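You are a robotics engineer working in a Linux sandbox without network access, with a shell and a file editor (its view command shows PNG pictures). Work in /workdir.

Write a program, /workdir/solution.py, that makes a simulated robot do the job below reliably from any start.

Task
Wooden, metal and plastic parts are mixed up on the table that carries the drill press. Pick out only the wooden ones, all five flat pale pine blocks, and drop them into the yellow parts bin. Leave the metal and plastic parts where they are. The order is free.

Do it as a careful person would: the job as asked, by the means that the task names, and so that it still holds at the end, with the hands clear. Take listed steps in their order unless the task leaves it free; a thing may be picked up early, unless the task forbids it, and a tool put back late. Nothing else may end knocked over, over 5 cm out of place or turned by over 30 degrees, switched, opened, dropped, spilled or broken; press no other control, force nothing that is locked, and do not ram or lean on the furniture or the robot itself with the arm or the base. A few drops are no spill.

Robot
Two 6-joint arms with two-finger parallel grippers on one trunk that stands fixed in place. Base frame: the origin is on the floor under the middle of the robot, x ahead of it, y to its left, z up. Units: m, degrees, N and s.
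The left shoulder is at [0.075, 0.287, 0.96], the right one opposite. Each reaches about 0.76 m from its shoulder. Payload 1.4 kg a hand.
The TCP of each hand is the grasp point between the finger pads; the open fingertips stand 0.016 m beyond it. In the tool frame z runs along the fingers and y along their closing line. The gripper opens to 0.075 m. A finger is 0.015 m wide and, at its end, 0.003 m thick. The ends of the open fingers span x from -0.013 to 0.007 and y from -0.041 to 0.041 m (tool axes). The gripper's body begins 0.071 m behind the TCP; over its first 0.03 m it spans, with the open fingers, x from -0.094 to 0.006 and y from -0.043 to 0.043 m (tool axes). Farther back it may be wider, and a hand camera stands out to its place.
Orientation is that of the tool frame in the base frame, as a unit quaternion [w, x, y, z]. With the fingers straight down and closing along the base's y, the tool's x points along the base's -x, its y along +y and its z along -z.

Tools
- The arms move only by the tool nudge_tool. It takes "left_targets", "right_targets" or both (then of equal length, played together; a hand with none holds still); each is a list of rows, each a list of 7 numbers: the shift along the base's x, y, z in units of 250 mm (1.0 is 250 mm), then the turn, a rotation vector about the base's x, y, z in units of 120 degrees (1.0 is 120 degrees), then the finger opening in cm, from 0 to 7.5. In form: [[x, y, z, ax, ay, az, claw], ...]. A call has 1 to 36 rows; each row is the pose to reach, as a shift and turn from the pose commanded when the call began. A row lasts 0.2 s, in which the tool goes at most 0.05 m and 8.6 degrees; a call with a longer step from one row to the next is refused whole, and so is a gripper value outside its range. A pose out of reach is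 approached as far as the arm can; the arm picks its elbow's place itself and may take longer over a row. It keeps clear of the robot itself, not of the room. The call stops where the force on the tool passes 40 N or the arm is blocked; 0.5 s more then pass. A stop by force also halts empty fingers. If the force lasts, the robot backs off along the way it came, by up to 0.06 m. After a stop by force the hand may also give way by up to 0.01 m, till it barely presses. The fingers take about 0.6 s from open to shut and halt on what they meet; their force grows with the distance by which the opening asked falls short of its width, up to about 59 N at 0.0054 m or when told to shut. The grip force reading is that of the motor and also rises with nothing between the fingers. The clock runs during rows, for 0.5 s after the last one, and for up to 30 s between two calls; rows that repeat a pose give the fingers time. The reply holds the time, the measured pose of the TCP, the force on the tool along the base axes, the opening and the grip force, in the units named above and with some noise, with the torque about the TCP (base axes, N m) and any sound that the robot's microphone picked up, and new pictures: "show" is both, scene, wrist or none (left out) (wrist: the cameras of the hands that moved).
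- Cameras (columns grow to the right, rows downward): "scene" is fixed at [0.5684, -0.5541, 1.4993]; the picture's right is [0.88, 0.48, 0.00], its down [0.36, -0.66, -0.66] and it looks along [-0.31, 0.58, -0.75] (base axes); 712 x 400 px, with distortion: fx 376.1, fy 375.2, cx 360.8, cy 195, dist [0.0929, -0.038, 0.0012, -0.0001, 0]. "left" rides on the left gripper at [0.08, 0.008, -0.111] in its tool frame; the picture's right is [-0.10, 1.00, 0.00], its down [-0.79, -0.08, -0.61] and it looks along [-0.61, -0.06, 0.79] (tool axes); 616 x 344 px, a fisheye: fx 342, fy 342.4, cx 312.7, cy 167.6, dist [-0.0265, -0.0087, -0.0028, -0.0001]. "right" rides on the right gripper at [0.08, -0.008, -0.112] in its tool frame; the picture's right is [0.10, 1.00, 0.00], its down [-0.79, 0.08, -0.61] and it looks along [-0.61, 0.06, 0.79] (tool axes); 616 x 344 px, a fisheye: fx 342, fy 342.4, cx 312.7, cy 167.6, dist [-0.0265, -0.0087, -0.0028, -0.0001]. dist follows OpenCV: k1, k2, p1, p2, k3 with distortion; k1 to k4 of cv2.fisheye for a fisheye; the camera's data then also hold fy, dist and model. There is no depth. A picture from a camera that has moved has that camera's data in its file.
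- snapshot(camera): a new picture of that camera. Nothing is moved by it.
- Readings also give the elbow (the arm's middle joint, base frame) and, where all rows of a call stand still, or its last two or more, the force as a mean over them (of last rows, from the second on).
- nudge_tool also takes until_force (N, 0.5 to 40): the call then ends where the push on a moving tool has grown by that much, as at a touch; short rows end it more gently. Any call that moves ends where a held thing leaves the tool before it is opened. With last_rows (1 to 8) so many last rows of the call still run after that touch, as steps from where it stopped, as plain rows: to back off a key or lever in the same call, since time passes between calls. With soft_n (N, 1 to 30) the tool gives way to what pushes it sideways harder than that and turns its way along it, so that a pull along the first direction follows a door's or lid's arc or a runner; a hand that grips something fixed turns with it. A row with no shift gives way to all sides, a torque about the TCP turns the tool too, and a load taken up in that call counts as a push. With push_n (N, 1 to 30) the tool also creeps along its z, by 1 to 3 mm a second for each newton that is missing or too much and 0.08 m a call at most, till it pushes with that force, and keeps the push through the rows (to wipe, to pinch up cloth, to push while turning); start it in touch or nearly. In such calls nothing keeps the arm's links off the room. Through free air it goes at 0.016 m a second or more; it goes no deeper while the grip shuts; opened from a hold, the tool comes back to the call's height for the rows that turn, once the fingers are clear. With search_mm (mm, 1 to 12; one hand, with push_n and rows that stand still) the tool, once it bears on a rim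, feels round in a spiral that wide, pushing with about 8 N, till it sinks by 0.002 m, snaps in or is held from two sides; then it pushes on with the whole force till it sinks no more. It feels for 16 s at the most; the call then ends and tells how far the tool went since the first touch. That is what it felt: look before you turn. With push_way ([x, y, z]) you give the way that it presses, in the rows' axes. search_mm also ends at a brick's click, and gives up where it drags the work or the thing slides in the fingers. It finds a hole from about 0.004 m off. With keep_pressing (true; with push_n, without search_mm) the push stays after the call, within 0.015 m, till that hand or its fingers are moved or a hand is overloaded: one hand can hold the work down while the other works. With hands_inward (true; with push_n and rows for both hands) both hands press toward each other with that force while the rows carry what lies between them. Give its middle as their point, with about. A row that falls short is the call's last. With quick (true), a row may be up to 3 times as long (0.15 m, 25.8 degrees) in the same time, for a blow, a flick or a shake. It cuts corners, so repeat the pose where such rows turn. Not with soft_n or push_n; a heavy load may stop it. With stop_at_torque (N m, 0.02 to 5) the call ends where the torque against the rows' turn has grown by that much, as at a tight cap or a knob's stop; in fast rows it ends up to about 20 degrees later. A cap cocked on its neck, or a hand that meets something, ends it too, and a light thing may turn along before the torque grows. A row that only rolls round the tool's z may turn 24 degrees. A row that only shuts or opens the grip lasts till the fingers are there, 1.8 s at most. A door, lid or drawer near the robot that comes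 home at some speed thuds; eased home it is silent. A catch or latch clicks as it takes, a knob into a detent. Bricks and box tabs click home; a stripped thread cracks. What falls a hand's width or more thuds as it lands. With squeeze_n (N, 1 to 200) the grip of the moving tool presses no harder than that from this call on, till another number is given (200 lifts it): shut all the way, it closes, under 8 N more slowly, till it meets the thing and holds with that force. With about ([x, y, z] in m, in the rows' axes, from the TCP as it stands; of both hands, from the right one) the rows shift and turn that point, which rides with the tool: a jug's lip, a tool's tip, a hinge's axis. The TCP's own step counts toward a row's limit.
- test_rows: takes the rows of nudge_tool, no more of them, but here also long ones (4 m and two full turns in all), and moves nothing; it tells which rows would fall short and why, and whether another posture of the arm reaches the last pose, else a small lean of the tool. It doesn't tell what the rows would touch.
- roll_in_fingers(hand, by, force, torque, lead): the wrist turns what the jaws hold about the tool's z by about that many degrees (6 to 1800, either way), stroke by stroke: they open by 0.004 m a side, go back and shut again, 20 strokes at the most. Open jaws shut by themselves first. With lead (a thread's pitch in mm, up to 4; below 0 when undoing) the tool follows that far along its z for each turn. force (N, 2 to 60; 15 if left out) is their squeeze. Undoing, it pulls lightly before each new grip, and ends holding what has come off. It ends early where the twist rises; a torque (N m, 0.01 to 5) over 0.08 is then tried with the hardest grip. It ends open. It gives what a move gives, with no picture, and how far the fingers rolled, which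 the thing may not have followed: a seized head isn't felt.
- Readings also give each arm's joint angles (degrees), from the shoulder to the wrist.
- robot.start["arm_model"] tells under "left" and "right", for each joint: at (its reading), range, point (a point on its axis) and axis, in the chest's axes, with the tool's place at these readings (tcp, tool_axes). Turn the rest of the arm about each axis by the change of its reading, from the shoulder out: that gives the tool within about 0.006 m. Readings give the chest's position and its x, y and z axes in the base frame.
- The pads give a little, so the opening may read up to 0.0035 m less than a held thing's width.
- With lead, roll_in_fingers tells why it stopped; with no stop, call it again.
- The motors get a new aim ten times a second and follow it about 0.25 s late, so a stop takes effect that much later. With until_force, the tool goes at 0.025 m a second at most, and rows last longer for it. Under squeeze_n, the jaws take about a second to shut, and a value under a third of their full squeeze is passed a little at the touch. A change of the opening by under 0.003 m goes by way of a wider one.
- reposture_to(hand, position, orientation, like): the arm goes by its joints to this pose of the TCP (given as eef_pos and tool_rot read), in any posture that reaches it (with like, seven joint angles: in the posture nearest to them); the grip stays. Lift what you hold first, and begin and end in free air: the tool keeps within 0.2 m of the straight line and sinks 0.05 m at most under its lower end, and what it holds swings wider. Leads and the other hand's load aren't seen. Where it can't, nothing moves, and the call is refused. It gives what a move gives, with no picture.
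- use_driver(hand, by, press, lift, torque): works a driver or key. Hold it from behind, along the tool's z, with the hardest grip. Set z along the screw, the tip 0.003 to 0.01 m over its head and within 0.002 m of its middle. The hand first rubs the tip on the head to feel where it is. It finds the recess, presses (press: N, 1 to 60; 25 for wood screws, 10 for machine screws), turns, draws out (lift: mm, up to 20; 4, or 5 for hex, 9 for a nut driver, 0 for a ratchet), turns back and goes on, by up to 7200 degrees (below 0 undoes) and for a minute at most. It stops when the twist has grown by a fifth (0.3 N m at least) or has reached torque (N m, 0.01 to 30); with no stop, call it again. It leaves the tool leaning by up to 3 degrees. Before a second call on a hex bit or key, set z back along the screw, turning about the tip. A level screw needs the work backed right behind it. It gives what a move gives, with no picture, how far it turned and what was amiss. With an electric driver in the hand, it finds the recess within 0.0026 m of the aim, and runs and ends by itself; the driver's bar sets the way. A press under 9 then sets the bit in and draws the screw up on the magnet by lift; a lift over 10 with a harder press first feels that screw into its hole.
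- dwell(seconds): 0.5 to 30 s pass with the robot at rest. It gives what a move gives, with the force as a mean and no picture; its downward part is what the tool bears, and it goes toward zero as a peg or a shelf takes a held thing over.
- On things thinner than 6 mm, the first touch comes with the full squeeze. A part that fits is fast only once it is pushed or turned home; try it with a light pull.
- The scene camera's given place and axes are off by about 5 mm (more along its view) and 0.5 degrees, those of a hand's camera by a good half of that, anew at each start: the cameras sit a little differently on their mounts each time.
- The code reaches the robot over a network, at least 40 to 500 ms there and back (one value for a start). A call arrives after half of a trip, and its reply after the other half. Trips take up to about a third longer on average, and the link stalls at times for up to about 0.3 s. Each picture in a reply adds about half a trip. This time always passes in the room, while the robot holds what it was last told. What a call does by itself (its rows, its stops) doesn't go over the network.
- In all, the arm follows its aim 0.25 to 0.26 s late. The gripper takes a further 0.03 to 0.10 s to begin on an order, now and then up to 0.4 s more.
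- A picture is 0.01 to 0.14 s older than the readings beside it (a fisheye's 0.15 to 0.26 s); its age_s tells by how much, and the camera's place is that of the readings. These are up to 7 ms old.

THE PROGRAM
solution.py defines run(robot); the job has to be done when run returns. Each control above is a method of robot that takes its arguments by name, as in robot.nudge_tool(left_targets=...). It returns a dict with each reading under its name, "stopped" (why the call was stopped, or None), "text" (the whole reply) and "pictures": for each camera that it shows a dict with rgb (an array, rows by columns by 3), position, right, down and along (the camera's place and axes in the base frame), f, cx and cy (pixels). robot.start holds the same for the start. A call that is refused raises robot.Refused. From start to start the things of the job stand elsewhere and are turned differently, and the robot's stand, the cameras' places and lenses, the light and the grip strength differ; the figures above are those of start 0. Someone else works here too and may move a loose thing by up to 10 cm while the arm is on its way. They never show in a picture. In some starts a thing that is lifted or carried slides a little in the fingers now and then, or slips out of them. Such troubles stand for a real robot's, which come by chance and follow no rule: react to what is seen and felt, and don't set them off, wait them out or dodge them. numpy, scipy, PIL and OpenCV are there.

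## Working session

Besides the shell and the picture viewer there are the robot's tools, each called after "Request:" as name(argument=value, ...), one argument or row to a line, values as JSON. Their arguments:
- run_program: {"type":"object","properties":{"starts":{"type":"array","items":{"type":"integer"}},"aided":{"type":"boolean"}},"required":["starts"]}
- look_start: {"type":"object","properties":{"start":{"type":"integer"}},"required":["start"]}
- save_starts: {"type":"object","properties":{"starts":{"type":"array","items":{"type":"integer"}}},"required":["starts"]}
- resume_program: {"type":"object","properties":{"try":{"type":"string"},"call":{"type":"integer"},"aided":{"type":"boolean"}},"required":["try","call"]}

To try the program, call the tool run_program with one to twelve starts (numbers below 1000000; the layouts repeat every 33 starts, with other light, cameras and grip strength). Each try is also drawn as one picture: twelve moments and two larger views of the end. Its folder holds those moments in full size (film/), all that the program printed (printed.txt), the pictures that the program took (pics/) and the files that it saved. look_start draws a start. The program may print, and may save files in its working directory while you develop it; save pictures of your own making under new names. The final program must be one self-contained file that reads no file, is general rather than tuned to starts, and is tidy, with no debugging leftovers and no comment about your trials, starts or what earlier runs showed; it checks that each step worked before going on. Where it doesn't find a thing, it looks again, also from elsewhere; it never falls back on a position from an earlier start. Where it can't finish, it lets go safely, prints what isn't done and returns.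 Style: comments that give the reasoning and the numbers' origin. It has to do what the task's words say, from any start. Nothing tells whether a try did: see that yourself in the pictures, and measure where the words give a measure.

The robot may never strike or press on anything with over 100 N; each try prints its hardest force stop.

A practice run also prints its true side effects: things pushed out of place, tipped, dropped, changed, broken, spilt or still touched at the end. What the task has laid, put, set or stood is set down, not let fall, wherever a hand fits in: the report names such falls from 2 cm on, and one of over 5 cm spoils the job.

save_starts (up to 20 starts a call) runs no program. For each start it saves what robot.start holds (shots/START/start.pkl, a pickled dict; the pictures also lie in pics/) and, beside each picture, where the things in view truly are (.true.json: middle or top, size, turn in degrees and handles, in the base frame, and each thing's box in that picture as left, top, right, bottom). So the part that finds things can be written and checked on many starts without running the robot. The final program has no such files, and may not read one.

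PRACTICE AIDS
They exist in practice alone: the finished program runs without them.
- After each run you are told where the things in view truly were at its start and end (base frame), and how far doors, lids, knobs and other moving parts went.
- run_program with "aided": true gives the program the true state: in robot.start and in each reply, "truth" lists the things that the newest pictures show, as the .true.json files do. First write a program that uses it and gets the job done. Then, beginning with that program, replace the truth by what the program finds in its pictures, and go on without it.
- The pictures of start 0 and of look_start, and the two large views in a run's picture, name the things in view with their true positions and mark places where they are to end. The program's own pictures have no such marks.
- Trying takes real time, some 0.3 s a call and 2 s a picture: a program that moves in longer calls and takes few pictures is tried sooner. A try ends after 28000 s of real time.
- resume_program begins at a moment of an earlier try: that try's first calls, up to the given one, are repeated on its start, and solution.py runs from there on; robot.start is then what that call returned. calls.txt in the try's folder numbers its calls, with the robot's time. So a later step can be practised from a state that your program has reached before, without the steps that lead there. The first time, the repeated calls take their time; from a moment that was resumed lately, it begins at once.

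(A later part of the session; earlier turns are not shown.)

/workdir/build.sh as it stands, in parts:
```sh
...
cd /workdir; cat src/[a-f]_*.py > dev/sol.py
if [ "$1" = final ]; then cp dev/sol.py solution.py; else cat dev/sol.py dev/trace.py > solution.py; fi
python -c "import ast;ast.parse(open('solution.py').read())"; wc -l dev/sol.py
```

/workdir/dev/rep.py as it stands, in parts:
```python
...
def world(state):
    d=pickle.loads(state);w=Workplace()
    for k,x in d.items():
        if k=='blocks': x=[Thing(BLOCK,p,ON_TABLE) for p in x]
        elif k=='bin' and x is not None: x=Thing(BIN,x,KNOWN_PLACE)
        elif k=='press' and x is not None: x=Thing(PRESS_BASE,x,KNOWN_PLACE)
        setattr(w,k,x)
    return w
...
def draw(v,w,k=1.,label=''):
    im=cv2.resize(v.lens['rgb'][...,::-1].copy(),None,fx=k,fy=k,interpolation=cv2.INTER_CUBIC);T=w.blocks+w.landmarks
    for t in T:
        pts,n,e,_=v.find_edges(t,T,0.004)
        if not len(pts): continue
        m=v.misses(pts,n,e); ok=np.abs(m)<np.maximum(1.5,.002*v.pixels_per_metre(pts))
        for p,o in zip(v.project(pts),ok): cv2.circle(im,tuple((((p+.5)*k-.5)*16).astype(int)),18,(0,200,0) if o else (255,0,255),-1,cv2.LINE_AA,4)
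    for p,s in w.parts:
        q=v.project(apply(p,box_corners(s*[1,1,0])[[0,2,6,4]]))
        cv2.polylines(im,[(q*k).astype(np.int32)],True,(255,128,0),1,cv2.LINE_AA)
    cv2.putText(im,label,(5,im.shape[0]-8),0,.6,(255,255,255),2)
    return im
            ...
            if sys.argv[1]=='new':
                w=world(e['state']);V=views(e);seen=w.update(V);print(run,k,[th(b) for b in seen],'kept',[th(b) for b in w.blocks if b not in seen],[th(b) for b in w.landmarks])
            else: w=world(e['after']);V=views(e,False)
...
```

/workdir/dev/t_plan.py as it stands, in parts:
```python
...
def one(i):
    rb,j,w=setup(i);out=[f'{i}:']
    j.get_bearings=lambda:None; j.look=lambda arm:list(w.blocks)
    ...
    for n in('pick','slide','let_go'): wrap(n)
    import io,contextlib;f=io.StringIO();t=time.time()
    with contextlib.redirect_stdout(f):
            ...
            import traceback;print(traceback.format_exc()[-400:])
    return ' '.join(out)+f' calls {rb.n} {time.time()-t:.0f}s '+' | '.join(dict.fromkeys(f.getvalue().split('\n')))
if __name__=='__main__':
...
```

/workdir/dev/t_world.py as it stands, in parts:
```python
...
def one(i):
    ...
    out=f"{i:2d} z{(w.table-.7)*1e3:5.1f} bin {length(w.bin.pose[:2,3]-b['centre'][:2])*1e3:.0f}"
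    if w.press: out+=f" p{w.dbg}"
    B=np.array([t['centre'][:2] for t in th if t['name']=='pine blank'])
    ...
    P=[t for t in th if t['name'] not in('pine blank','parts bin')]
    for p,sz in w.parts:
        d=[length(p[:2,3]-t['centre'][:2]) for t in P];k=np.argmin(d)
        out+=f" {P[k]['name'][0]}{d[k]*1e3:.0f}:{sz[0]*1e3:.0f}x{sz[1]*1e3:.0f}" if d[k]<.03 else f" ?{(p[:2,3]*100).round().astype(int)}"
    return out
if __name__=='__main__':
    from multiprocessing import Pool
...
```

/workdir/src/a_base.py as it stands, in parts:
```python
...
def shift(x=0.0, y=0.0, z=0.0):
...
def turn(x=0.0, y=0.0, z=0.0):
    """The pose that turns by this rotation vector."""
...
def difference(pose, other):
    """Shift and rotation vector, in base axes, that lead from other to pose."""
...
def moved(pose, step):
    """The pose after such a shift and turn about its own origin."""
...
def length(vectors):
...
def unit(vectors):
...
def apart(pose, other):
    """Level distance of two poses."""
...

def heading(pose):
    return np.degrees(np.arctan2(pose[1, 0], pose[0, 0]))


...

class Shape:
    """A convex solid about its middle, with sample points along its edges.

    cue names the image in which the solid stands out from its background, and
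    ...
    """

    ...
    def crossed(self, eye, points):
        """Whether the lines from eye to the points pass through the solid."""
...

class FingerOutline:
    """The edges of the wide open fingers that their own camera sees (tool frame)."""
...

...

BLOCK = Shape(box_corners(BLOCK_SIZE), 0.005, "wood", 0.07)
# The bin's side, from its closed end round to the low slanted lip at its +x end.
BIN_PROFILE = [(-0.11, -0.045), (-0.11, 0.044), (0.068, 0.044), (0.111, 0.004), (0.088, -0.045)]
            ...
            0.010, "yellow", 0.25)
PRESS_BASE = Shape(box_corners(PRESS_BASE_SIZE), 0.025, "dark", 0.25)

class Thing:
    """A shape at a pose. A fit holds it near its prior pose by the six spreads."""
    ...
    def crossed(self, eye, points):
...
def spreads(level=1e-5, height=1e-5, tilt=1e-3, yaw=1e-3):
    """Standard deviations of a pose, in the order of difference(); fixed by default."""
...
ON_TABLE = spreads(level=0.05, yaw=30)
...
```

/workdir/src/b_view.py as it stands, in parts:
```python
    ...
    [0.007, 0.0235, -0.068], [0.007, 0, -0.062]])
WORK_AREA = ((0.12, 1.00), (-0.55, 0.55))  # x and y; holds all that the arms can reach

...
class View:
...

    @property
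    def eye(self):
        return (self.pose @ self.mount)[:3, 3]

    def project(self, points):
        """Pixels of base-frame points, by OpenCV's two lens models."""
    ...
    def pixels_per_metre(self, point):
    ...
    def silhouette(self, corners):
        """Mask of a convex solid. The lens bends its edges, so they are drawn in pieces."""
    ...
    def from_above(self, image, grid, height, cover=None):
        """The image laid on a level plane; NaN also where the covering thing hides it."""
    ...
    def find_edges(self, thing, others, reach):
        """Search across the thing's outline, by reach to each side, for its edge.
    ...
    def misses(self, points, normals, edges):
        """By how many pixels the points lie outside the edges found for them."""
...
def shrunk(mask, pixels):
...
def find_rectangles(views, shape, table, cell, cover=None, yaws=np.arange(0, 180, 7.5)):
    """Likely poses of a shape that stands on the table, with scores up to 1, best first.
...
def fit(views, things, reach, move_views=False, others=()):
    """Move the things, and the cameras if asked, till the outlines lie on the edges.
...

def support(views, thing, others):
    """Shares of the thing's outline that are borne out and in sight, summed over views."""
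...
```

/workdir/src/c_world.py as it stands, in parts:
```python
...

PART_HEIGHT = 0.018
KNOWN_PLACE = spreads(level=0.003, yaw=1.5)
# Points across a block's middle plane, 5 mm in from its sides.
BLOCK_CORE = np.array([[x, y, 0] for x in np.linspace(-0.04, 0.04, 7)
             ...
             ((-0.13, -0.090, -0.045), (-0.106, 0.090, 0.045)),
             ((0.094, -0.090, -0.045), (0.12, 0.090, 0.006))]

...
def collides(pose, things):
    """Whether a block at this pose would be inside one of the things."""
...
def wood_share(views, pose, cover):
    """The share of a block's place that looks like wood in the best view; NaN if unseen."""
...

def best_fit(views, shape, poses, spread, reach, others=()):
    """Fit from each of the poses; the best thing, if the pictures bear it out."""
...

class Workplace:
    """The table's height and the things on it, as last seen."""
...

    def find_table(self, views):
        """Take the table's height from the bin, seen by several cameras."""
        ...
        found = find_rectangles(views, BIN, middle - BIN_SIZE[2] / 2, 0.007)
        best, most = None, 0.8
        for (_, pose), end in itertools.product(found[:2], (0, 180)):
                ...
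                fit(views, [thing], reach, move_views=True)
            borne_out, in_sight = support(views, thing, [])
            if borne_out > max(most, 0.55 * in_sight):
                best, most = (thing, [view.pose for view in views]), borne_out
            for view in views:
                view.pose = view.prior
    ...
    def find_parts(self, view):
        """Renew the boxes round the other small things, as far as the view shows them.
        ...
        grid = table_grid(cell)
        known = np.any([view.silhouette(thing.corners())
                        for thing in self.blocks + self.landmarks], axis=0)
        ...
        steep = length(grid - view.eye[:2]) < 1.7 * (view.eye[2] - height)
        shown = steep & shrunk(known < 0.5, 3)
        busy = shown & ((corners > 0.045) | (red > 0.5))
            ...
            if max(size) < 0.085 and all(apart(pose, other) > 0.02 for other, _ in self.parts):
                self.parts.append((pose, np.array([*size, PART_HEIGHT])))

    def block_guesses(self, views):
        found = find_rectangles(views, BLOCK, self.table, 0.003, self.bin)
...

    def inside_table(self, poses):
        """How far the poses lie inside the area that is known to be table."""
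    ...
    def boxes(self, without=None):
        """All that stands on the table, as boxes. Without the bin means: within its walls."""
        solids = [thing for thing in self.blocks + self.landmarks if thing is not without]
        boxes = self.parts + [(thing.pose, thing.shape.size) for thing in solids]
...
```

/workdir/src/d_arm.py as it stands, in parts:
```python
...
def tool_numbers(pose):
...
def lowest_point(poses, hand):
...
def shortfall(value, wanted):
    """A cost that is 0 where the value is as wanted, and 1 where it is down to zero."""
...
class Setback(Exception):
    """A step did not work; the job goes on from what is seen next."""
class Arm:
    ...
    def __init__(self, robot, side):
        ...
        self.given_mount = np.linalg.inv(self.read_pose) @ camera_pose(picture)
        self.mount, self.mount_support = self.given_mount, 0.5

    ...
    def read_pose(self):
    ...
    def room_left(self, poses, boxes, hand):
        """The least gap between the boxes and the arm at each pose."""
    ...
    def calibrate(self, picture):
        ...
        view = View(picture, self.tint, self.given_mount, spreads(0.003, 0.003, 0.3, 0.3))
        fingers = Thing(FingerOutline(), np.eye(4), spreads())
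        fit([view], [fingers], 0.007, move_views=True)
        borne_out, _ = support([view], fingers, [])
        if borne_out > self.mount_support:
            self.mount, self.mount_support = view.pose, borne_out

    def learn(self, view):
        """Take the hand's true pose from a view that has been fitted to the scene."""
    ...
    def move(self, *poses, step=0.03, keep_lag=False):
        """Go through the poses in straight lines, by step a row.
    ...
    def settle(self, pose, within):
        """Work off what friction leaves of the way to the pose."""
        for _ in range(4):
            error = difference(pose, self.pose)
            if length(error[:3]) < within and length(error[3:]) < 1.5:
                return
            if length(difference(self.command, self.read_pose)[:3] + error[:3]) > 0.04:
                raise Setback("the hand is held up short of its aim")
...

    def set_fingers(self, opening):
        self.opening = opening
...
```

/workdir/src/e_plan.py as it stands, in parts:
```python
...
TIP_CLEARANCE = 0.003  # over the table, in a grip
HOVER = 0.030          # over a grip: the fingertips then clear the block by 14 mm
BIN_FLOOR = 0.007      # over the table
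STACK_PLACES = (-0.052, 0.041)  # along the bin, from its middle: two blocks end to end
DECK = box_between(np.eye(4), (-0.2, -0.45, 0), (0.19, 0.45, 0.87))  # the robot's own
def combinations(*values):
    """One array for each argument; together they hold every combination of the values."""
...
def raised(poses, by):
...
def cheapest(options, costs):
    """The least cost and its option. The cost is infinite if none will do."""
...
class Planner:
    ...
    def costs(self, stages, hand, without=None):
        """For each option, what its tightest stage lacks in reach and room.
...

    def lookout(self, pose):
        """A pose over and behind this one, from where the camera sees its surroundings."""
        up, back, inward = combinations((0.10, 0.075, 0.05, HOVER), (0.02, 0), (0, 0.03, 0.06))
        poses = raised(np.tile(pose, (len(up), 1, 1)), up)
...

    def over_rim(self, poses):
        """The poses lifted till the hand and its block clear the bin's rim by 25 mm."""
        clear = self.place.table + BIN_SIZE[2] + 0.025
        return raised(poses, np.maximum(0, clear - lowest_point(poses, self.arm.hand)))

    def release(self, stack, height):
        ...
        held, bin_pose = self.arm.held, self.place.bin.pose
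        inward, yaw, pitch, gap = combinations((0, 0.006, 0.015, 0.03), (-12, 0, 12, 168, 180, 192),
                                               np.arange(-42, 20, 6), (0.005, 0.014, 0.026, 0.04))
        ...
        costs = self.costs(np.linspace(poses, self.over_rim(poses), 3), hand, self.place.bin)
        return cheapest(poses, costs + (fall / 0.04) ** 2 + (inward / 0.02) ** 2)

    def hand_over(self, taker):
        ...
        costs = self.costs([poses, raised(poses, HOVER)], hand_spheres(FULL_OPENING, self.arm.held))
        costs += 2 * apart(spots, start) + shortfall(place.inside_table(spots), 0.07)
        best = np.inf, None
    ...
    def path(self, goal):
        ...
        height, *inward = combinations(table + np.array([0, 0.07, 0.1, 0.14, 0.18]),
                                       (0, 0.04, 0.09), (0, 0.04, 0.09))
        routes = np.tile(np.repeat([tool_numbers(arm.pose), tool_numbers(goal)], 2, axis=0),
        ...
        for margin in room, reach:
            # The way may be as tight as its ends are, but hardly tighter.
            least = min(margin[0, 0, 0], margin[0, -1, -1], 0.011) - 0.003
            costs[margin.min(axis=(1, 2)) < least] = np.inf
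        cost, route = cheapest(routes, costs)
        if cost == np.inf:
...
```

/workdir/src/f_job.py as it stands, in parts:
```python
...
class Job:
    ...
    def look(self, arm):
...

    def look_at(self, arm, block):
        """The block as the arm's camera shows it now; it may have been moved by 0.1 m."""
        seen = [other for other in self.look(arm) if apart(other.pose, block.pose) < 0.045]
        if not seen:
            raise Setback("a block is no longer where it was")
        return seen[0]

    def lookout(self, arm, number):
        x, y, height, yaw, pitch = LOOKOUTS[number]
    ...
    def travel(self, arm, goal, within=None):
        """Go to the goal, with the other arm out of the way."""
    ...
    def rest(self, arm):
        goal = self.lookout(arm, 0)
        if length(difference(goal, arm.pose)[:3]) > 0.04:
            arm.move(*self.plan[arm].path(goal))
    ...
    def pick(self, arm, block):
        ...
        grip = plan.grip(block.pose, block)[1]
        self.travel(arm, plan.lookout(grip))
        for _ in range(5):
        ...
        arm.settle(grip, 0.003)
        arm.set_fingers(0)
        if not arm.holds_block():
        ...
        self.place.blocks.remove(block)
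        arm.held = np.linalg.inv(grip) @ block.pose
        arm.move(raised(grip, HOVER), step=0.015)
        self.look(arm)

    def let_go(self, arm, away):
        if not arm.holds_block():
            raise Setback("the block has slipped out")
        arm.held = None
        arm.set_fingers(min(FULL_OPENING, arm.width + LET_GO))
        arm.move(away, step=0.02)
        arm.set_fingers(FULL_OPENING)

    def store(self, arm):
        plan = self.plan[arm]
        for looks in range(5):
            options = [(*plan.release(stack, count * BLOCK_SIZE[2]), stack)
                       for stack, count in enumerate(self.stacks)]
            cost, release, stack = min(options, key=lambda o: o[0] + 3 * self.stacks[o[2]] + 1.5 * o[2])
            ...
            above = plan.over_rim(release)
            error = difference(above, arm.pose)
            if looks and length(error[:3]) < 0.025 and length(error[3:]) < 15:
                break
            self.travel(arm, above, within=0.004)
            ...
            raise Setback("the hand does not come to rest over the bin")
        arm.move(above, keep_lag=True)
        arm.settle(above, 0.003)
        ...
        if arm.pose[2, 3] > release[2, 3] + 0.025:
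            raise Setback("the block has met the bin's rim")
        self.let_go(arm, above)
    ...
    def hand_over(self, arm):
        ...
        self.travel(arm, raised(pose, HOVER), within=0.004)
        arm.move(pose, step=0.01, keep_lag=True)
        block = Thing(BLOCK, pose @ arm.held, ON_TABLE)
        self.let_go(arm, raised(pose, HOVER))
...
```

View /workdir/runs/007_start102/film.png

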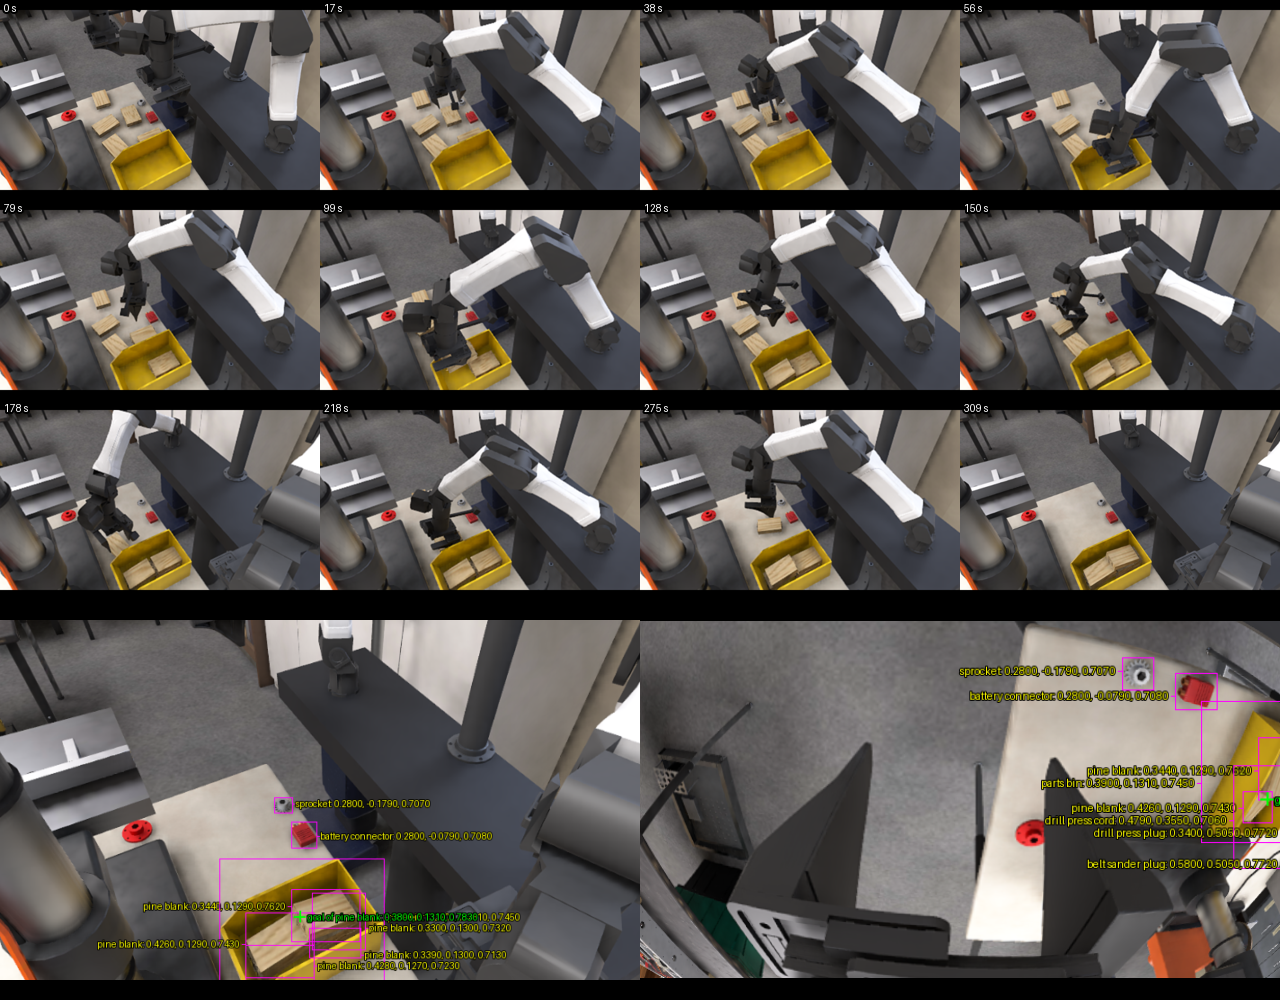

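```bash
cd /workdir; export OPENBLAS_NUM_THREADS=1; cat > dev/ed.py <<'E'
def edit(p,*pairs):
    p='/workdir/'+p; s=open(p).read()
    for a,b in zip(pairs[::2],pairs[1::2]):
        if isinstance(a,tuple):
            i=s.index(a[0]); j=len(s) if a[1] is None else s.index(a[1],i); s=s[:i]+b+s[j:]
        else:
            assert s.count(a)==1,(s.count(a),a); s=s.replace(a,b)
    open(p,'w').write(s)
E
cd dev; python - <<'E'
from ed import edit
edit('src/a_base.py',
'class FingerOutline:','''class Hollow(Shape):
    """A shape built of convex pieces. Only its silhouette differs from that of their hull."""

    def __init__(self, pieces, *details):
        super().__init__(np.vstack(pieces), *details)
        self.pieces = [Shape(corners, *details) for corners in pieces]

    def outline(self, eye):
        points, tangents, ways_out = map(np.vstack, zip(*(p.outline(eye) for p in self.pieces)))
        background = eye + 9 * (points + 0.001 * ways_out - eye)
        rim = ~np.any([piece.crossed(eye, background) for piece in self.pieces], axis=0)
        return points[rim], tangents[rim], ways_out[rim]


class FingerOutline:''',
'''

class Shape:''','''

def prism(profile, *sides):
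    """Corners of a solid that has this profile in x and z between two values of y."""
    return np.array([[x, y, z] for x, z in profile for y in sides])


class Shape:''',
("# The bin's side, from","PRESS_BASE = "),'''# The bin: two sides, the closed end, and a tray that ends in the low slanted lip at +x.
BIN_TRAY = [(-0.11, 0.004), (-0.11, -0.045), (0.088, -0.045), (0.111, 0.004)]
BIN_SIDE = BIN_TRAY[1:] + [(0.068, 0.044), (-0.11, 0.044)]
BIN_END = [(-0.11, -0.045), (-0.107, -0.045), (-0.107, 0.044), (-0.11, 0.044)]
BIN = Hollow([prism(BIN_SIDE, -0.07, -0.067), prism(BIN_SIDE, 0.067, 0.07),
              prism(BIN_END, -0.067, 0.067), prism(BIN_TRAY, -0.067, 0.067)], 0.010, "yellow", 0.25)
''')
edit('src/b_view.py',
'WORK_AREA = ((0.12, 1.00), (-0.55, 0.55))','WORK_AREA = ((0.15, 0.86), (-0.5, 0.5))',
('def support(',None),'''def support(views, thing, others=()):
    """The share of the thing's outline that the views bear out, less the share they deny."""
    total = 0.0
    for view in views:
        points, normals, edges, in_sight = view.find_edges(thing, others, 0.004)
        if len(points):
            slack = np.maximum(1.5, 0.0025 * view.pixels_per_metre(points))
            total += in_sight * (2 * np.mean(np.abs(view.misses(points, normals, edges)) < slack) - 1)
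    return total
''')
edit('src/c_world.py',
('def best_fit(','class Workplace'),'''def fitted(views, thing, reach, others=()):
    """The thing's support after a fit, and the thing."""
    fit(views, [thing], reach, others=others)
    return support(views, thing, others), thing


def first(option):
    return option[0]


''',
('    @property\n    def landmarks','    def find_table'),'''    @property
    def things(self):
        return self.blocks + [thing for thing in (self.bin, self.press) if thing is not None]

''',
'''            borne_out, in_sight = support(views, thing, [])
            if borne_out > max(most, 0.55 * in_sight):
                best, most = (thing, [view.pose for view in views]), borne_out
''','''            if (score := support(views, thing)) > most:
                best, most = (thing, [view.pose for view in views]), score
''',
'best, most = None, 0.8','best, most = None, 0.5',
('        known = np.any([view.silhouette','        steep = '),'''        known = np.any([view.silhouette(thing.corners()) for thing in self.things], axis=0)
        paleness, red, known = (view.from_above(image, grid, height)
                                for image in (view.paleness, shrunk(view.is_red, 2), known))
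        corners = np.sqrt(np.abs(cv2.cornerMinEigenVal(np.nan_to_num(paleness), 5)))
''',
'shrunk(known < 0.5, 3)','shrunk(known < 0.5, 4)',
'np.array([*size, PART_HEIGHT])','np.r_[np.maximum(size, 0.036), PART_HEIGHT]',
('    def block_guesses','    def inside_table'),'''    def may_be_block(self, views, pose):
        return not collides(pose, [self.bin]) and wood_share(views, pose, self.bin) > 0.75

    def block_guesses(self, views, least_score):
        found = find_rectangles(views, BLOCK, self.table, 0.003, self.bin)
        return [pose for score, pose in found[:30]
                if score > least_score and self.may_be_block(views, pose)]

    def anchored(self, pose):
        """A block at this pose, tied to where it was seen before if it is still there."""
        for known, end in itertools.product(self.blocks, (0, 180)):
            change = difference(pose @ turn(z=end), known.pose)
            if length(change[:3]) < 0.02 and length(change[3:]) < 10:
                return Thing(BLOCK, pose @ turn(z=end), KNOWN_PLACE, known.pose)
        return Thing(BLOCK, pose, ON_TABLE)

    def align(self, views):
        """Correct the cameras' poses by the bin and the blocks that are plain to see."""
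        plain = [self.bin]
        for view in views:
            view.pose = view.prior
        for pose in self.block_guesses(views, 0.5):
            if not collides(pose, plain):
                plain.append(self.anchored(pose))
        fit(views, plain, 0.012, move_views=True)

    def follow_bin(self, views):
        """Take the bin's new place if the views speak clearly for another one."""
        yaws = heading(self.bin.pose) + np.arange(-45, 46, 7.5)
        guesses = [pose for _, pose in find_rectangles(views, BIN, self.table, 0.007, yaws=yaws)[:3]]
        score, found = max((fitted(views, Thing(BIN, pose, ON_TABLE), 0.03, self.blocks)
                            for pose in [self.bin.pose] + guesses), key=first)
        if score > max(0.1, support(views, self.bin, self.blocks) + 0.15):
            self.bin = found
            self.align(views)

    def find_blocks(self, views):
        """The blocks that the views show outside the bin.

        Blocks that lie end to end can look like one in between, so the places
        where blocks were seen before go first, unless another fits clearly better.
        """
        options = []
        for poses, spread, bonus in (([block.pose for block in self.blocks], KNOWN_PLACE, 0.1),
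                                     (self.block_guesses(views, 0.2), ON_TABLE, 0)):
            for pose in poses:
                others = [self.bin] + [block for block in self.blocks if not collides(pose, [block])]
                score, block = fitted(views, Thing(BLOCK, pose, spread), 0.008, others)
                options.append((score + bonus, block.pose))
        seen = []
        for score, pose in sorted(options, key=first, reverse=True):
            if score > 0.22 and not collides(pose, seen) and self.may_be_block(views, pose):
                seen.append(self.anchored(pose))
        return seen

    def update(self, views):
        """Bring all up to date, the cameras' poses too. Gives the blocks that were seen."""
        self.bin = Thing(BIN, self.bin.pose, KNOWN_PLACE)
        self.align(views)
        self.follow_bin(views)
        seen = self.find_blocks(views)
        fit(views, seen + [self.bin], 0.004, move_views=True)
        # A block that was not seen is kept, unless its place shows something else.
        self.blocks = seen + [block for block in self.blocks
                              if not collides(block.pose, seen + [self.bin])
                              and not wood_share(views, block.pose, self.bin) < 0.6]
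        for view in views:
            if view.on_hand:
                self.find_parts(view)
        self.ground = np.vstack([self.ground] + [thing.corners()[:, :2] for thing in self.things])
        return seen

''',
'for thing in self.blocks + self.landmarks if','for thing in self.things if',
'((0.094, -0.090, -0.045)','((0.103, -0.090, -0.045)')
edit('src/d_arm.py',
('        fingers = Thing(FingerOutline()','    def learn'),'''        fingers = Thing(FingerOutline(), np.eye(4), spreads())
        fit([view], [fingers], 0.007, move_views=True)
        if (score := support([view], fingers)) > self.mount_support:
            self.mount, self.mount_support = view.pose, score

''',
'self.given_mount, 0.5','self.given_mount, 0',
'    def set_fingers','''    def lower(self, pose, step):
        """Go down to the pose in steps, steering at each. Gives the height that is left.

        Friction holds the tool up to 15 mm over its command. If it stays higher it
        has met something, on which the soft joints then press with some 10 N.
        """
        start = self.pose
        count = int(abs(start[2, 3] - pose[2, 3]) / step) + 1
        for share in np.linspace(0, 1, count + 1)[1:]:
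            self.move(moved(start, share * difference(pose, start)), keep_lag=True)
            if self.read_pose[2, 3] - self.command[2, 3] > 0.02:
                break
        return self.pose[2, 3] - pose[2, 3]

    def set_fingers''')
edit('src/e_plan.py',
'BIN_FLOOR = 0.007 ','BIN_FLOOR = 0.004 ',
'(-0.052, 0.041)','(-0.053, 0.046)',
'HOVER = 0.030          # over a grip: the fingertips then clear the block by 14 mm','HOVER = 0.036          # over a grip: the fingertips then clear the block by 20 mm',
('        up, back, inward = ','    def over_rim'),'''        up, back, inward = combinations((0.10, 0.075, 0.05), (0.02, 0), (0, 0.03, 0.06))
        poses = pose @ [shift(x, 0, -z) for x, z in zip(back, up)]
        poses[:, 2, 3] = pose[2, 3] + up
        poses[:, :2, 3] += np.outer(inward, unit(self.arm.linkage.root[:2] - pose[:2, 3]))
        cost, best = cheapest(poses, self.costs([poses], self.arm.hand) + 5 * (inward - up - back))
        return best if cost < np.inf else raised(pose, HOVER)

''',
'''        return raised(poses, np.maximum(0, clear - lowest_point(poses, self.arm.hand)))
''','''        poses = raised(poses, np.maximum(0, clear - lowest_point(poses, self.arm.hand)))
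        poses[..., :2, 3] += 0.3 * (self.place.bin.pose[:2, 3] - poses[..., :2, 3])
        return poses
''',
'(0, 0.006, 0.015, 0.03)','(0, 0.008, 0.02, 0.035)','(inward / 0.02) ** 2','inward / 0.008')
edit('src/f_job.py',
('    def look_at','    def lookout'),'''    def look_at(self, arm, block):
        """The block as the arm's camera shows it now."""
        for seen in self.look(arm):
            if seen.prior is block.pose:
                return seen
        raise Setback("a block is no longer where it was")

''',
('        self.travel(arm, plan.lookout(grip))','        arm.set_fingers(0)'),'''        held = np.linalg.inv(grip) @ block.pose
        self.travel(arm, plan.lookout(grip))
        for _ in range(5):
            block = self.look_at(arm, block)
            grip = block.pose @ np.linalg.inv(held)
            if arm.room_left(grip, self.place.boxes(block), arm.hand) < 0:
                raise Setback("no room to grip the block")
            error = difference(raised(grip, HOVER), arm.pose)
            if length(error[:3]) < 0.008 and length(error[3:]) < 4:
                break
            self.travel(arm, raised(grip, HOVER), within=0.004)
        else:
            raise Setback("the hand does not come to rest over the block")
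        arm.lower(raised(grip, 0.02), 0.01)
        if arm.lower(grip, 0.008) > 0.008:
            raise Setback("a finger stands on something")
''',
'arm.held = np.linalg.inv(grip) @ block.pose','arm.held = held',
('        arm.move(above, keep_lag=True)','            raise Setback("the block has met'),'''        arm.settle(above, 0.004)
        if arm.lower(release, 0.02) > 0.03:
''',
'        arm.move(pose, step=0.01, keep_lag=True)\n','        arm.lower(pose, 0.012)\n')
edit('dev/trace.py','for b in w.landmarks','for b in w.things[len(w.blocks):]')
edit('dev/rep.py','T=w.blocks+w.landmarks','T=w.things','for b in w.landmarks','for b in w.things[len(w.blocks):]','.002*v','.0025*v')
edit('dev/t_plan.py','w.blocks+w.landmarks','w.things',"    import io,",'''    for p in j.plan.values():
        def path(goal,p=p,old=p.path):
            try: return old(goal)
            except Setback:
                out.append(f"NOPATH {p.arm.side} {(tool_numbers(p.arm.pose)*[1e3,1e3,1e3,1,1,1]).round()} {(tool_numbers(goal)*[1e3,1e3,1e3,1,1,1]).round()}");raise
        p.path=path
    import io,''')
edit('dev/t_world.py',' p{w.dbg}',' P',("    for p,sz in w.parts:","    return out\nif"),'''    for t in P:
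        d=[(length(p[:2,3]-t['centre'][:2]),*sz) for p,sz in w.parts];d=min(d,default=(1,0,0))
        out+=f" {t['name'][0]}{d[1]*1e3:.0f}x{d[2]*1e3:.0f}" if d[0]<.03 else f" NO{t['name'][0]}"
    out+=f" +{sum(p[1,3]<.05 and all(length(p[:2,3]-t['centre'][:2])>.03 for t in P) for p,_ in w.parts)}"
''')
E
../build.sh; python t_plan.py | grep -o '^[0-9]*:\|NOPATH[^]]*][^]]*]\|SLIDE.\|in the bin.*' | tr '\n' ' '; python t_world.py | awk '{$2="";print}' | sed 's/err \[.*\]//' | paste - - | head -40;  python rep.py new t100:4,6,9,15,18,22 t102:36,47,48
```

```text
1345 dev/sol.py
0: NOPATH left [405.  81. 819. -44.   0.  -0.] [445.  51. 755. -44.   0.  -0.] NOPATH left [405.  81. 819. -44.   0.  -0.] [445.  51. 755. -44.   0.  -0.] NOPATH left [405.  81. 819. -44.   0.  -0.] [445.  51. 755. -44.   0.  -0.] NOPATH left [405.  81. 819. -44.   0.  -0.] [445.  51. 755. -44.   0.  -0.] NOPATH left [405.  81. 819. -44.   0.  -0.] [445.  51. 755. -44.   0.  -0.] NOPATH left [405.  81. 819. -44.   0.  -0.] [445.  51. 755. -44.   0.  -0.] NOPATH left [405.  81. 819. -44.   0.  -0.] [445.  51. 755. -44.   0.  -0.] NOPATH left [405.  81. 819. -44.   0.  -0.] [445.  51. 755. -44.   0.  -0.] NOPATH left [405.  81. 819. -44.   0.  -0.] [445.  51. 755. -44.   0.  -0.] NOPATH left [405.  81. 819. -44.   0.  -0.] [445.  51. 755. -44.   0.  -0.] 1: in the bin: [3, 2] |  2: SLIDEl in the bin: [1, 1] |  3: SLIDEl in the bin: [1, 1] |  4: SLIDEl in the bin: [1, 0] |  5: in the bin: [3, 2] |  6: in the bin: [3, 2] |  7: in the bin: [3, 2] |  8: in the bin: [3, 2] |  9: NOPATH right [ 523. -232.  756.  -71.    0.   15.] [ 425. -116.  821.  140.    0.   15.] NOPATH right [ 523. -232.  792.  -71.    0.   15.] [ 425. -116.  821.  140.    0.   15.] NOPATH right [ 523. -232.  828.  -71.    0.   15.]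 [ 425. -116.  821.  140.    0.   15.] NOPATH right [ 523. -232.  864.  -71.    0.   15.] [ 425. -116.  821.  140.    0.   15.] NOPATH right [ 523. -232.  864.  -71.    0.   15.] [ 425. -116.  821.  140.    0.   15.] NOPATH right [ 523. -232.  864.  -71.    0.   15.] [ 425. -116.  821.  140.    0.   15.] NOPATH right [ 523. -232.  864.  -71.    0.   15.] [ 425. -116.  821.  140.    0.   15.] NOPATH right [ 523. -232.  864.  -71.    0.   15.] [ 425. -116.  821.  140.    0.   15.] 10: SLIDEl in the bin: [0, 0] |  11: in the bin: [3, 2] |  12: SLIDEl in the bin: [1, 1] |  13: SLIDEl in the bin: [1, 1] |  14: SLIDEl in the bin: [1, 0] |  15: SLIDEl in the bin: [1, 1] |  16: SLIDEl in the bin: [2, 1] |  17: in the bin: [3, 2] |  18: SLIDEl in the bin: [1, 1] |  19: SLIDEl in the bin: [1, 1] |  0  -1.2 bin 5 P n=5  s36x36 b36x56 w48x50 +0	1  -0.9 bin 4 P n=4  s36x36 b60x37 +1
2  4.0 bin 5 n=5  s36x36 b36x56 w46x46 +0	3  6.1 bin 2 P n=5  s38x36 b56x36 w50x48 +0
4  2.4 bin 4 P n=5  s39x37 b54x36 w42x36 +0	5  -7.2 bin 2 P n=1  s38x36 b36x54 w46x47 +1
6  5.8 bin 7 P n=5  s41x38 b56x36 w49x50 +0	7  -3.3 bin 8 P n=5  s44x42 b56x36 w50x50 +0
8  0.4 bin 4 P n=5  s36x36 b54x36 w51x51 +0	9  0.1 bin 16 P n=5  s36x36 b56x36 +1
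10  -1.1 bin 13 P n=5  s36x36 b56x37 +0	11  1.3 bin 6 P n=5  s36x36 b58x36 w50x50 +0
12  -1.3 bin 7 P n=4  s37x37 b58x36 NOw +1	13  bin 4 P n=5  s36x36 b36x56 NOw +0
14  -7.4 bin 15 P n=4  s36x36 NOb NOw +2	15  -0.8 bin 2 P n=5  s36x36 b36x54 +1
16  5.9 bin 8 n=4  b47x36 s36x36 +1	17  -1.9 bin 10 P n=5  s36x36 b59x36 w48x50 +0
18  -8.8 bin 5 P n=5  s36x36 b36x58 w48x44 +0	19  -5.9 bin 16 P n=4  s36x36 b38x56 w36x36 +0
33  2.7 bin 2 P n=5  s36x36 b58x40 w52x48 +1	34  -6.3 bin 9 P n=5  s36x36 b38x54 +1
35  6.1 bin 9 P n=1  s41x36 b56x38 w47x47 +0	36  4.1 bin 1 P n=5  s36x36 b36x56 w50x48 +0
37  2.0 bin 8 P n=5  b63x42 s36x36 +1	38  -9.9 bin 7 P n=1  s36x36 b36x56 w49x49 +1
39  12.4 bin 7 P n=5  s36x36 b58x36 w48x48 +0	40  0.5 bin 6 P n=5  s44x38 b36x56 w48x48 +0
41  bin 3 P n=5  b36x56 s36x38 w48x48 +0	42  3.1 bin 14 P n=5  s36x36 b56x36 w50x44 +1
43  -2.9 bin 14 n=5  s36x36 b56x36 w42x48 +0	44  2.9 bin 6 P n=5  s36x36 b36x54 +1
45  -8.1 bin 6 P n=5  s36x37 b60x36 w39x49 +0	46  -0.4 bin 5 P n=5  s36x37 b56x36 w52x52 +0
47  -8.7 bin 7 P n=2  NOb s54x38 +1	48  -2.7 bin 3 P n=5  b65x36 s36x36 +1
49  4.9 bin 14 P n=5  b65x39 s36x36 +1	50  -1.3 bin 12 P n=2  s36x36 b54x36 w50x48 +0
51  0.5 bin 4 P n=5  s36x36 b60x38 w44x47 +0	52  -0.0 bin 11 P n=5  s36x37 b54x36 w48x50 +0
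66  -1.8 bin 4 P n=5  b58x38 s36x36 +1	67  -5.2 bin 14 P n=4  b38x56 s36x36 +1
68  5.7 bin 6 P n=5  s37x37 b60x37 w50x48 +0	69  1.6 bin 4 P n=5  s39x37 b61x37 w39x53 +0
70  -3.8 bin 4 P n=5  s38x37 b56x36 w36x51 +0	71  -1.9 bin 3 P n=2  b56x36 s36x36 +2
72  3.0 bin 3 P n=5  b56x36 s42x37 w48x50 +0	73  0.3 bin 7 P n=5  b44x56 s46x38 +1
74  -2.5 bin 8 P n=5  b36x56 s36x36 w49x48 +0	75  4.0 bin 11 P n=4  s36x37 b56x36 w48x48 +1
76  2.1 bin 12 P n=5  b56x38 s36x36 +1	77  3.3 bin 2 P n=5  s36x36 b56x36 w50x50 +0
78  -6.0 bin 6 P n=5  s36x36 b36x54 NOw +0	79  -4.1 bin 8 P n=5  s36x38 b57x36 w52x50 +0
80  -3.8 bin 10 P n=5  s36x36 b58x40 w53x50 +0	81  -1.3 bin 7 P n=5  s36x36 b38x56 +1
82  -0.9 bin 14 P n=1  NOb NOs +3	83  -6.5 bin 1 P n=5  s38x36 b54x36 +1
84  -0.8 bin 6 P n=5  b36x56 s37x36 w48x44 +0	85  6.5 bin 11 P n=5  s36x36 b55x37 NOw +0Traceback (most recent call last):
  File "/workdir/dev/rep.py", line 48, in <module>
    w=world(e['state']);V=views(e);seen=w.update(V);print(run,k,[th(b) for b in seen],'kept',[th(b) for b in w.blocks if b not in seen],[th(b) for b in w.things[len(w.blocks):]])
                                        ~~~~~~~~^^^
  File "/workdir/dev/sol.py", line 654, in update
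    self.find_parts(view)
    ~~~~~~~~~~~~~~~^^^^^^
  File "/workdir/dev/sol.py", line 577, in find_parts
    surely_shown[tuple(((pose[:2, 3] - grid[0, 0]) / cell).astype(int))]]
    ~~~~~~~~~~~~^^^^^^^^^^^^^^^^^^^^^^^^^^^^^^^^^^^^^^^^^^^^^^^^^^^^^^^^
IndexError: index 504 is out of bounds for axis 1 with size 500
```

View /workdir/pics/z.png

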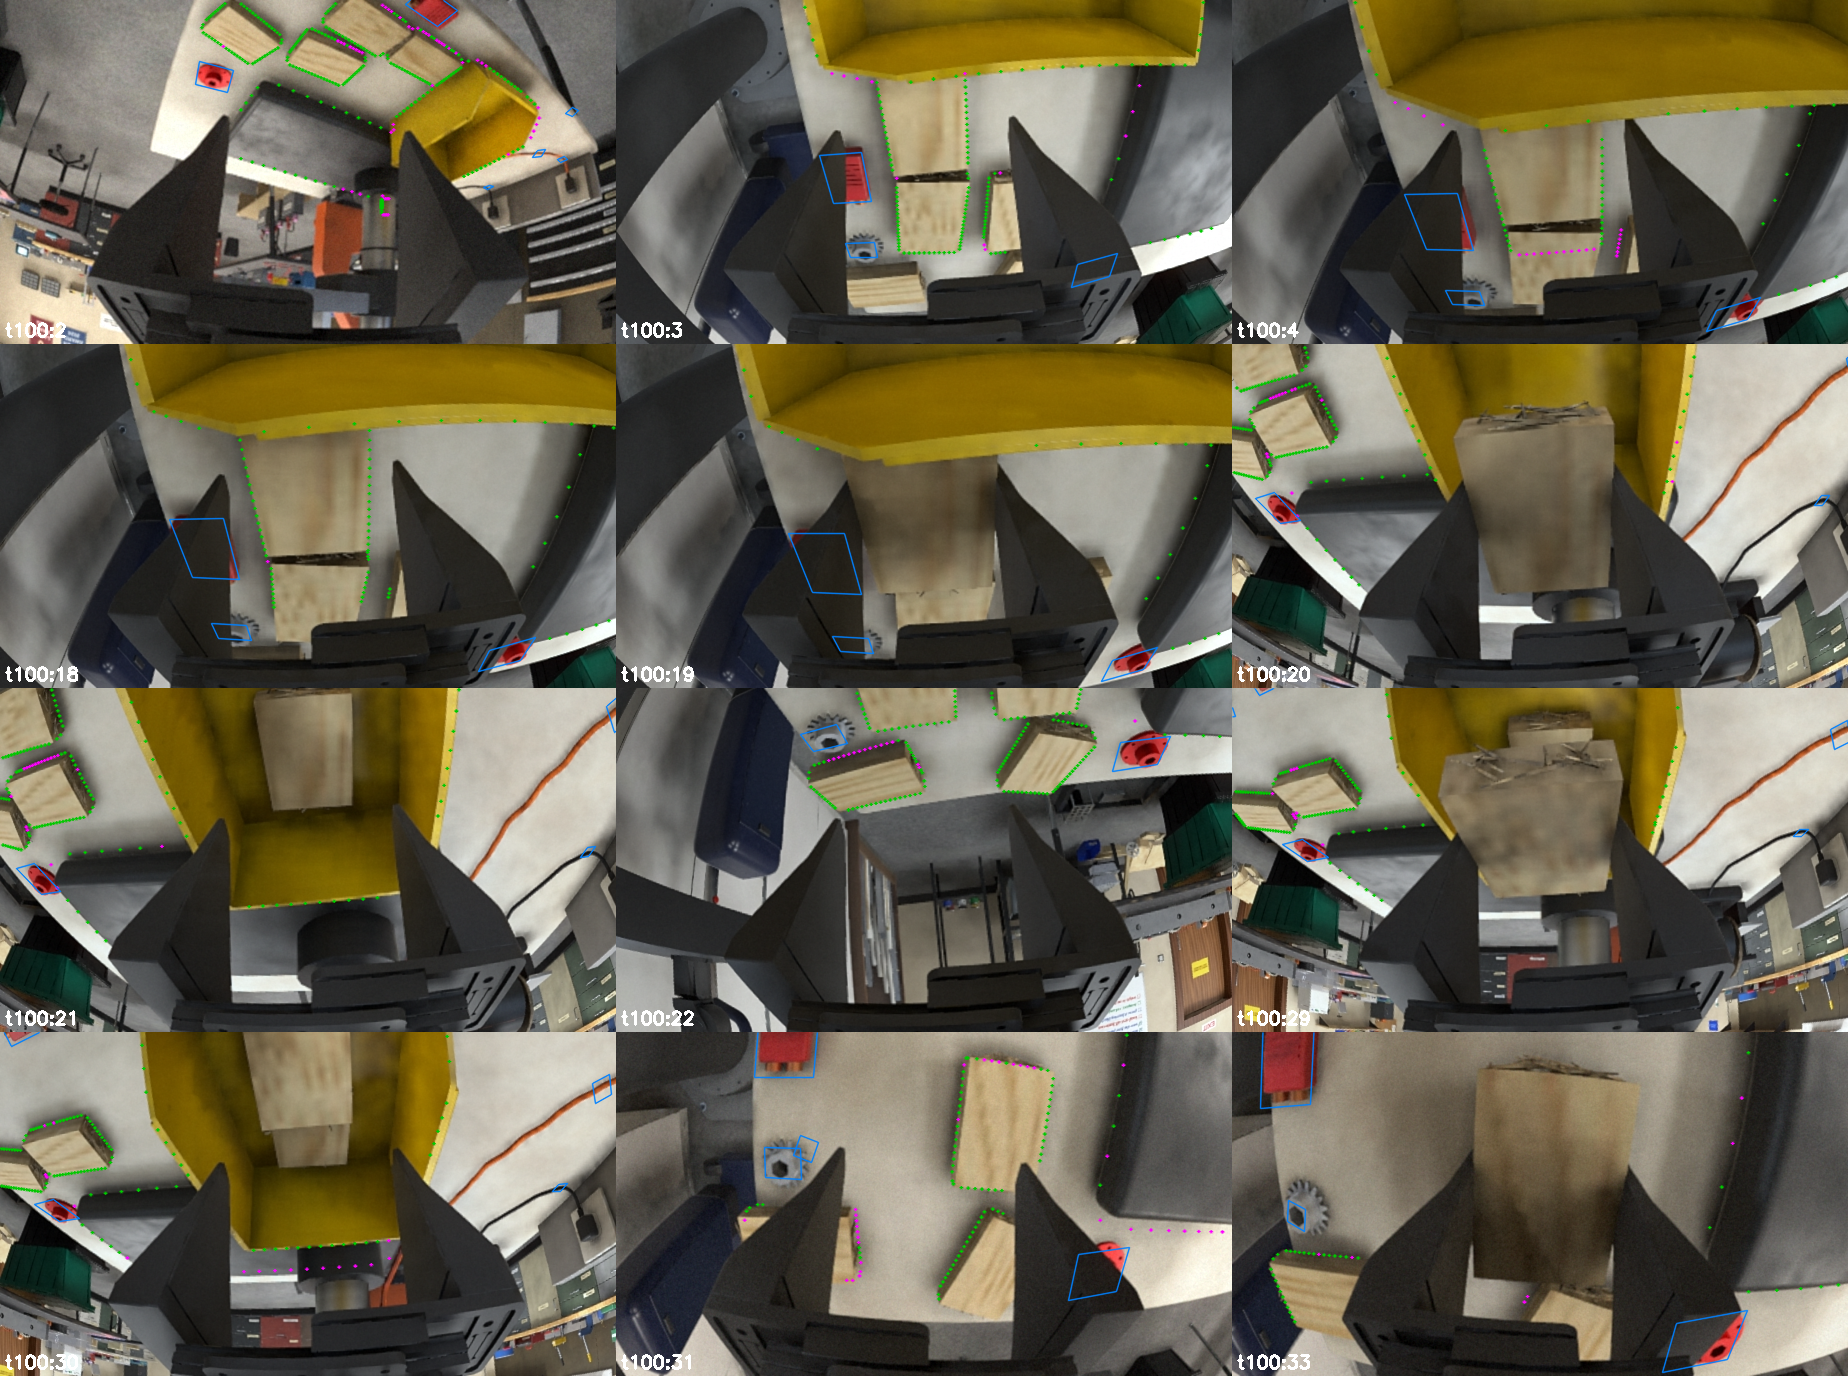

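```bash
cd /workdir/dev; export OPENBLAS_NUM_THREADS=1; python - <<'E'
from ed import edit
edit('src/b_view.py','total += in_sight * (2 * np.mean(np.abs(view.misses(points, normals, edges)) < slack) - 1)',
'''borne_out = np.mean(np.abs(view.misses(points, normals, edges)) < slack)
            total += in_sight * max(0, 2 * borne_out - 1)''')
edit('src/c_world.py',
'''        plain = [self.bin]
        for view in views:
            view.pose = view.prior
''','''        plain = [self.bin]
''',
'''            self.bin = found
''','''            self.bin = found
            for view in views:
                view.pose = view.prior
''',
'''            change = difference(pose @ turn(z=end), known.pose)
            if length(change[:3]) < 0.02 and length(change[3:]) < 10:
''','''            if near(pose @ turn(z=end), known.pose, *SAME_PLACE):
''',
'PART_HEIGHT = 0.018\n','PART_HEIGHT = 0.018\nSAME_PLACE = 0.02, 10  # a block that is found within this distance and angle has not moved\n')
edit('src/a_base.py','def heading(','''def near(pose, other, distance, angle):
    change = difference(pose, other)
    return length(change[:3]) < distance and length(change[3:]) < angle


def heading(''')
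edit('src/d_arm.py','''            error = difference(pose, self.pose)
            if length(error[:3]) < within and length(error[3:]) < 1.5:
                return
''','''            if near(pose, self.pose, within, 2):
                return
            error = difference(pose, self.pose)
''')
edit('src/f_job.py','if seen.prior is block.pose:','if near(seen.pose, block.pose, *SAME_PLACE):',
'''            error = difference(raised(grip, HOVER), arm.pose)
            if length(error[:3]) < 0.008 and length(error[3:]) < 4:
''','''            if near(raised(grip, HOVER), arm.pose, 0.008, 4):
''',
'''            error = difference(above, arm.pose)
            if looks and length(error[:3]) < 0.025 and length(error[3:]) < 15:
''','''            if looks and near(above, arm.pose, 0.025, 15):
''',
'if length(difference(goal, arm.pose)[:3]) > 0.04:','if not near(goal, arm.pose, 0.04, 20):')
edit('src/e_plan.py',
'''        cost, best = cheapest(poses, self.costs([poses], self.arm.hand) + 5 * (inward - up - back))
''','''        costs = self.costs(np.linspace(poses, raised(pose, HOVER), 4, endpoint=False), self.arm.hand)
        cost, best = cheapest(poses, costs + 5 * (inward - up - back))
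''',
'(0, 0.04, 0.09), (0, 0.04, 0.09))','*[(0, 0.04, 0.08, 0.13)] * 2)',
('            # The way may be as tight','        cost, route = '),'''            least = margin.min(axis=(1, 2))
            costs += np.where(least > min(margin[0, 0, 0] - 0.002, 0.002), shortfall(least, 0.02), np.inf)
''',
'''        costs += 2 * apart(spots, start) +''','''        costs += length(spots[:, :2, 0] - start[:2, 0]) ** 2 / 6
        costs += 2 * apart(spots, start) +''')
edit('dev/rep.py',"        setattr(w,k,x)","        elif k=='parts': x=[(p,s) for p,s in x if abs(p[1,3])<.49 and .16<p[0,3]<.85]\n        setattr(w,k,x)")
edit('dev/t_plan.py',"' '.join(out)+","' '.join(o for i,o in enumerate(out) if not(o[:3]=='NOP' and out[i-1][:3]=='NOP'))[:420]+")
E
../build.sh; python t_plan.py > /tmp/p.txt; grep -c 'bin: .3, 2' /tmp/p.txt; grep 'NOPATH\|Setback' /tmp/p.txt; head -4 /tmp/p.txt; python t_world.py > /tmp/w.txt; grep -v 'n=5' /tmp/w.txt;  python rep.py new t100:4,6,9,15,18,22 t102:36,47,48
```

```text
1350 dev/sol.py
20
0: L0.3/-0 NOPATH left [445.  51. 755. -44.   0.  -0.] [401. 186. 834.  -0.   0.  -0.] (x-53 z2 p-0) L0.5/-12 (x46 z2 p-12) L0.5/-36 (x-53 z30 p-36) R0.1/-24 ->[43 -4] L0.0/-12 (x46 z26 p-6) R0.0/-12 ->[43 -4] L0.0/-12 (x-53 z40 p-12) calls 137 3s Setback: no free path | in the bin: [3, 2] | 
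0: L0.3/-0 NOPATH left [445.  51. 755. -44.   0.  -0.] [401. 186. 834.  -0.   0.  -0.] (x-53 z2 p-0) L0.5/-12 (x46 z2 p-12) L0.5/-36 (x-53 z30 p-36) R0.1/-24 ->[43 -4] L0.0/-12 (x46 z26 p-6) R0.0/-12 ->[43 -4] L0.0/-12 (x-53 z40 p-12) calls 137 3s Setback: no free path | in the bin: [3, 2] | 
1: L0.3/-0 (x-53 z11 p-12) L0.9/-24 (x46 z19 p-0) R0.4/15 ->[47 -8] L0.1/-24 (x-53 z21 p-24) R0.1/-24 ->[47 -8] L0.1/-24 (x46 z38 p-0) R1.6/-24 ->[47  0] L0.0/-12 (x-53 z40 p-12) calls 157 3s in the bin: [3, 2] | 
2: L0.2/-0 (x-53 z2 p-0) L0.7/-24 (x46 z15 p-6) SLIDEl[53 -7][-70  -7]/-45 R0.2/-24 ->[43 -4] L0.0/-12 (x-53 z21 p-12) R0.2/-0 ->[ 41 -12] L0.1/-24 (x46 z26 p-18) R0.0/-12 ->[43 -4] L0.0/-12 (x-53 z40 p-12) calls 165 4s in the bin: [3, 2] | 
3: L0.7/-24 (x-53 z11 p-12) L1.7/-36 (x46 z20 p-24) SLIDEl[33  2][ 18 -30]/-0 L0.1/-12 (x-53 z21 p-12) SLIDEl[46 -2][-68 -17]/-45 L1.6/-0 (x46 z34 p-18) R0.1/-24 ->[37 -8] L0.0/-12 (x-53 z40 p-12) calls 132 3s in the bin: [3, 2] | 
t100 4 [(442, 21, 93), (442, -81, 85)] kept [(542, -209, 70), (526, -90, 90), (932, 390, 40), (379, -197, 5)] [(487, 157, -175), (745, 66, 89)]
t100 6 [(445, 21, 94), (447, -77, 86)] kept [(542, -209, 70), (526, -90, 90), (932, 390, 40), (379, -197, 5)] [(488, 157, -175), (741, 64, 89)]
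t100 9 [(446, -20, 93)] kept [(542, -209, 70), (526, -90, 90), (932, 390, 40), (379, -197, 5)] [(490, 158, -175), (740, 64, 90)]
t100 15 [(443, -20, 92)] kept [(382, -196, 5), (527, -88, 91), (542, -209, 70), (932, 390, 40)] [(489, 156, -176), (736, 61, 90)]
t100 18 [(442, 10, 93), (442, -81, 85)] kept [(383, -196, 5), (527, -88, 91), (542, -209, 70), (932, 390, 40)] [(490, 156, -176), (736, 60, 90)]
t100 22 [(544, -209, 70), (383, -196, 5)] kept [(527, -89, 91), (442, -82, 85), (932, 390, 40)] [(487, 159, -179), (735, 58, 90)]
t102 36 [] kept [(425, -286, 86)] [(384, 128, 0), (653, 21, 90)]
t102 47 [] kept [] [(389, 126, 0), (652, 21, 91)]
t102 48 [] kept [] [(372, 127, 1), (652, 21, 90)]
```

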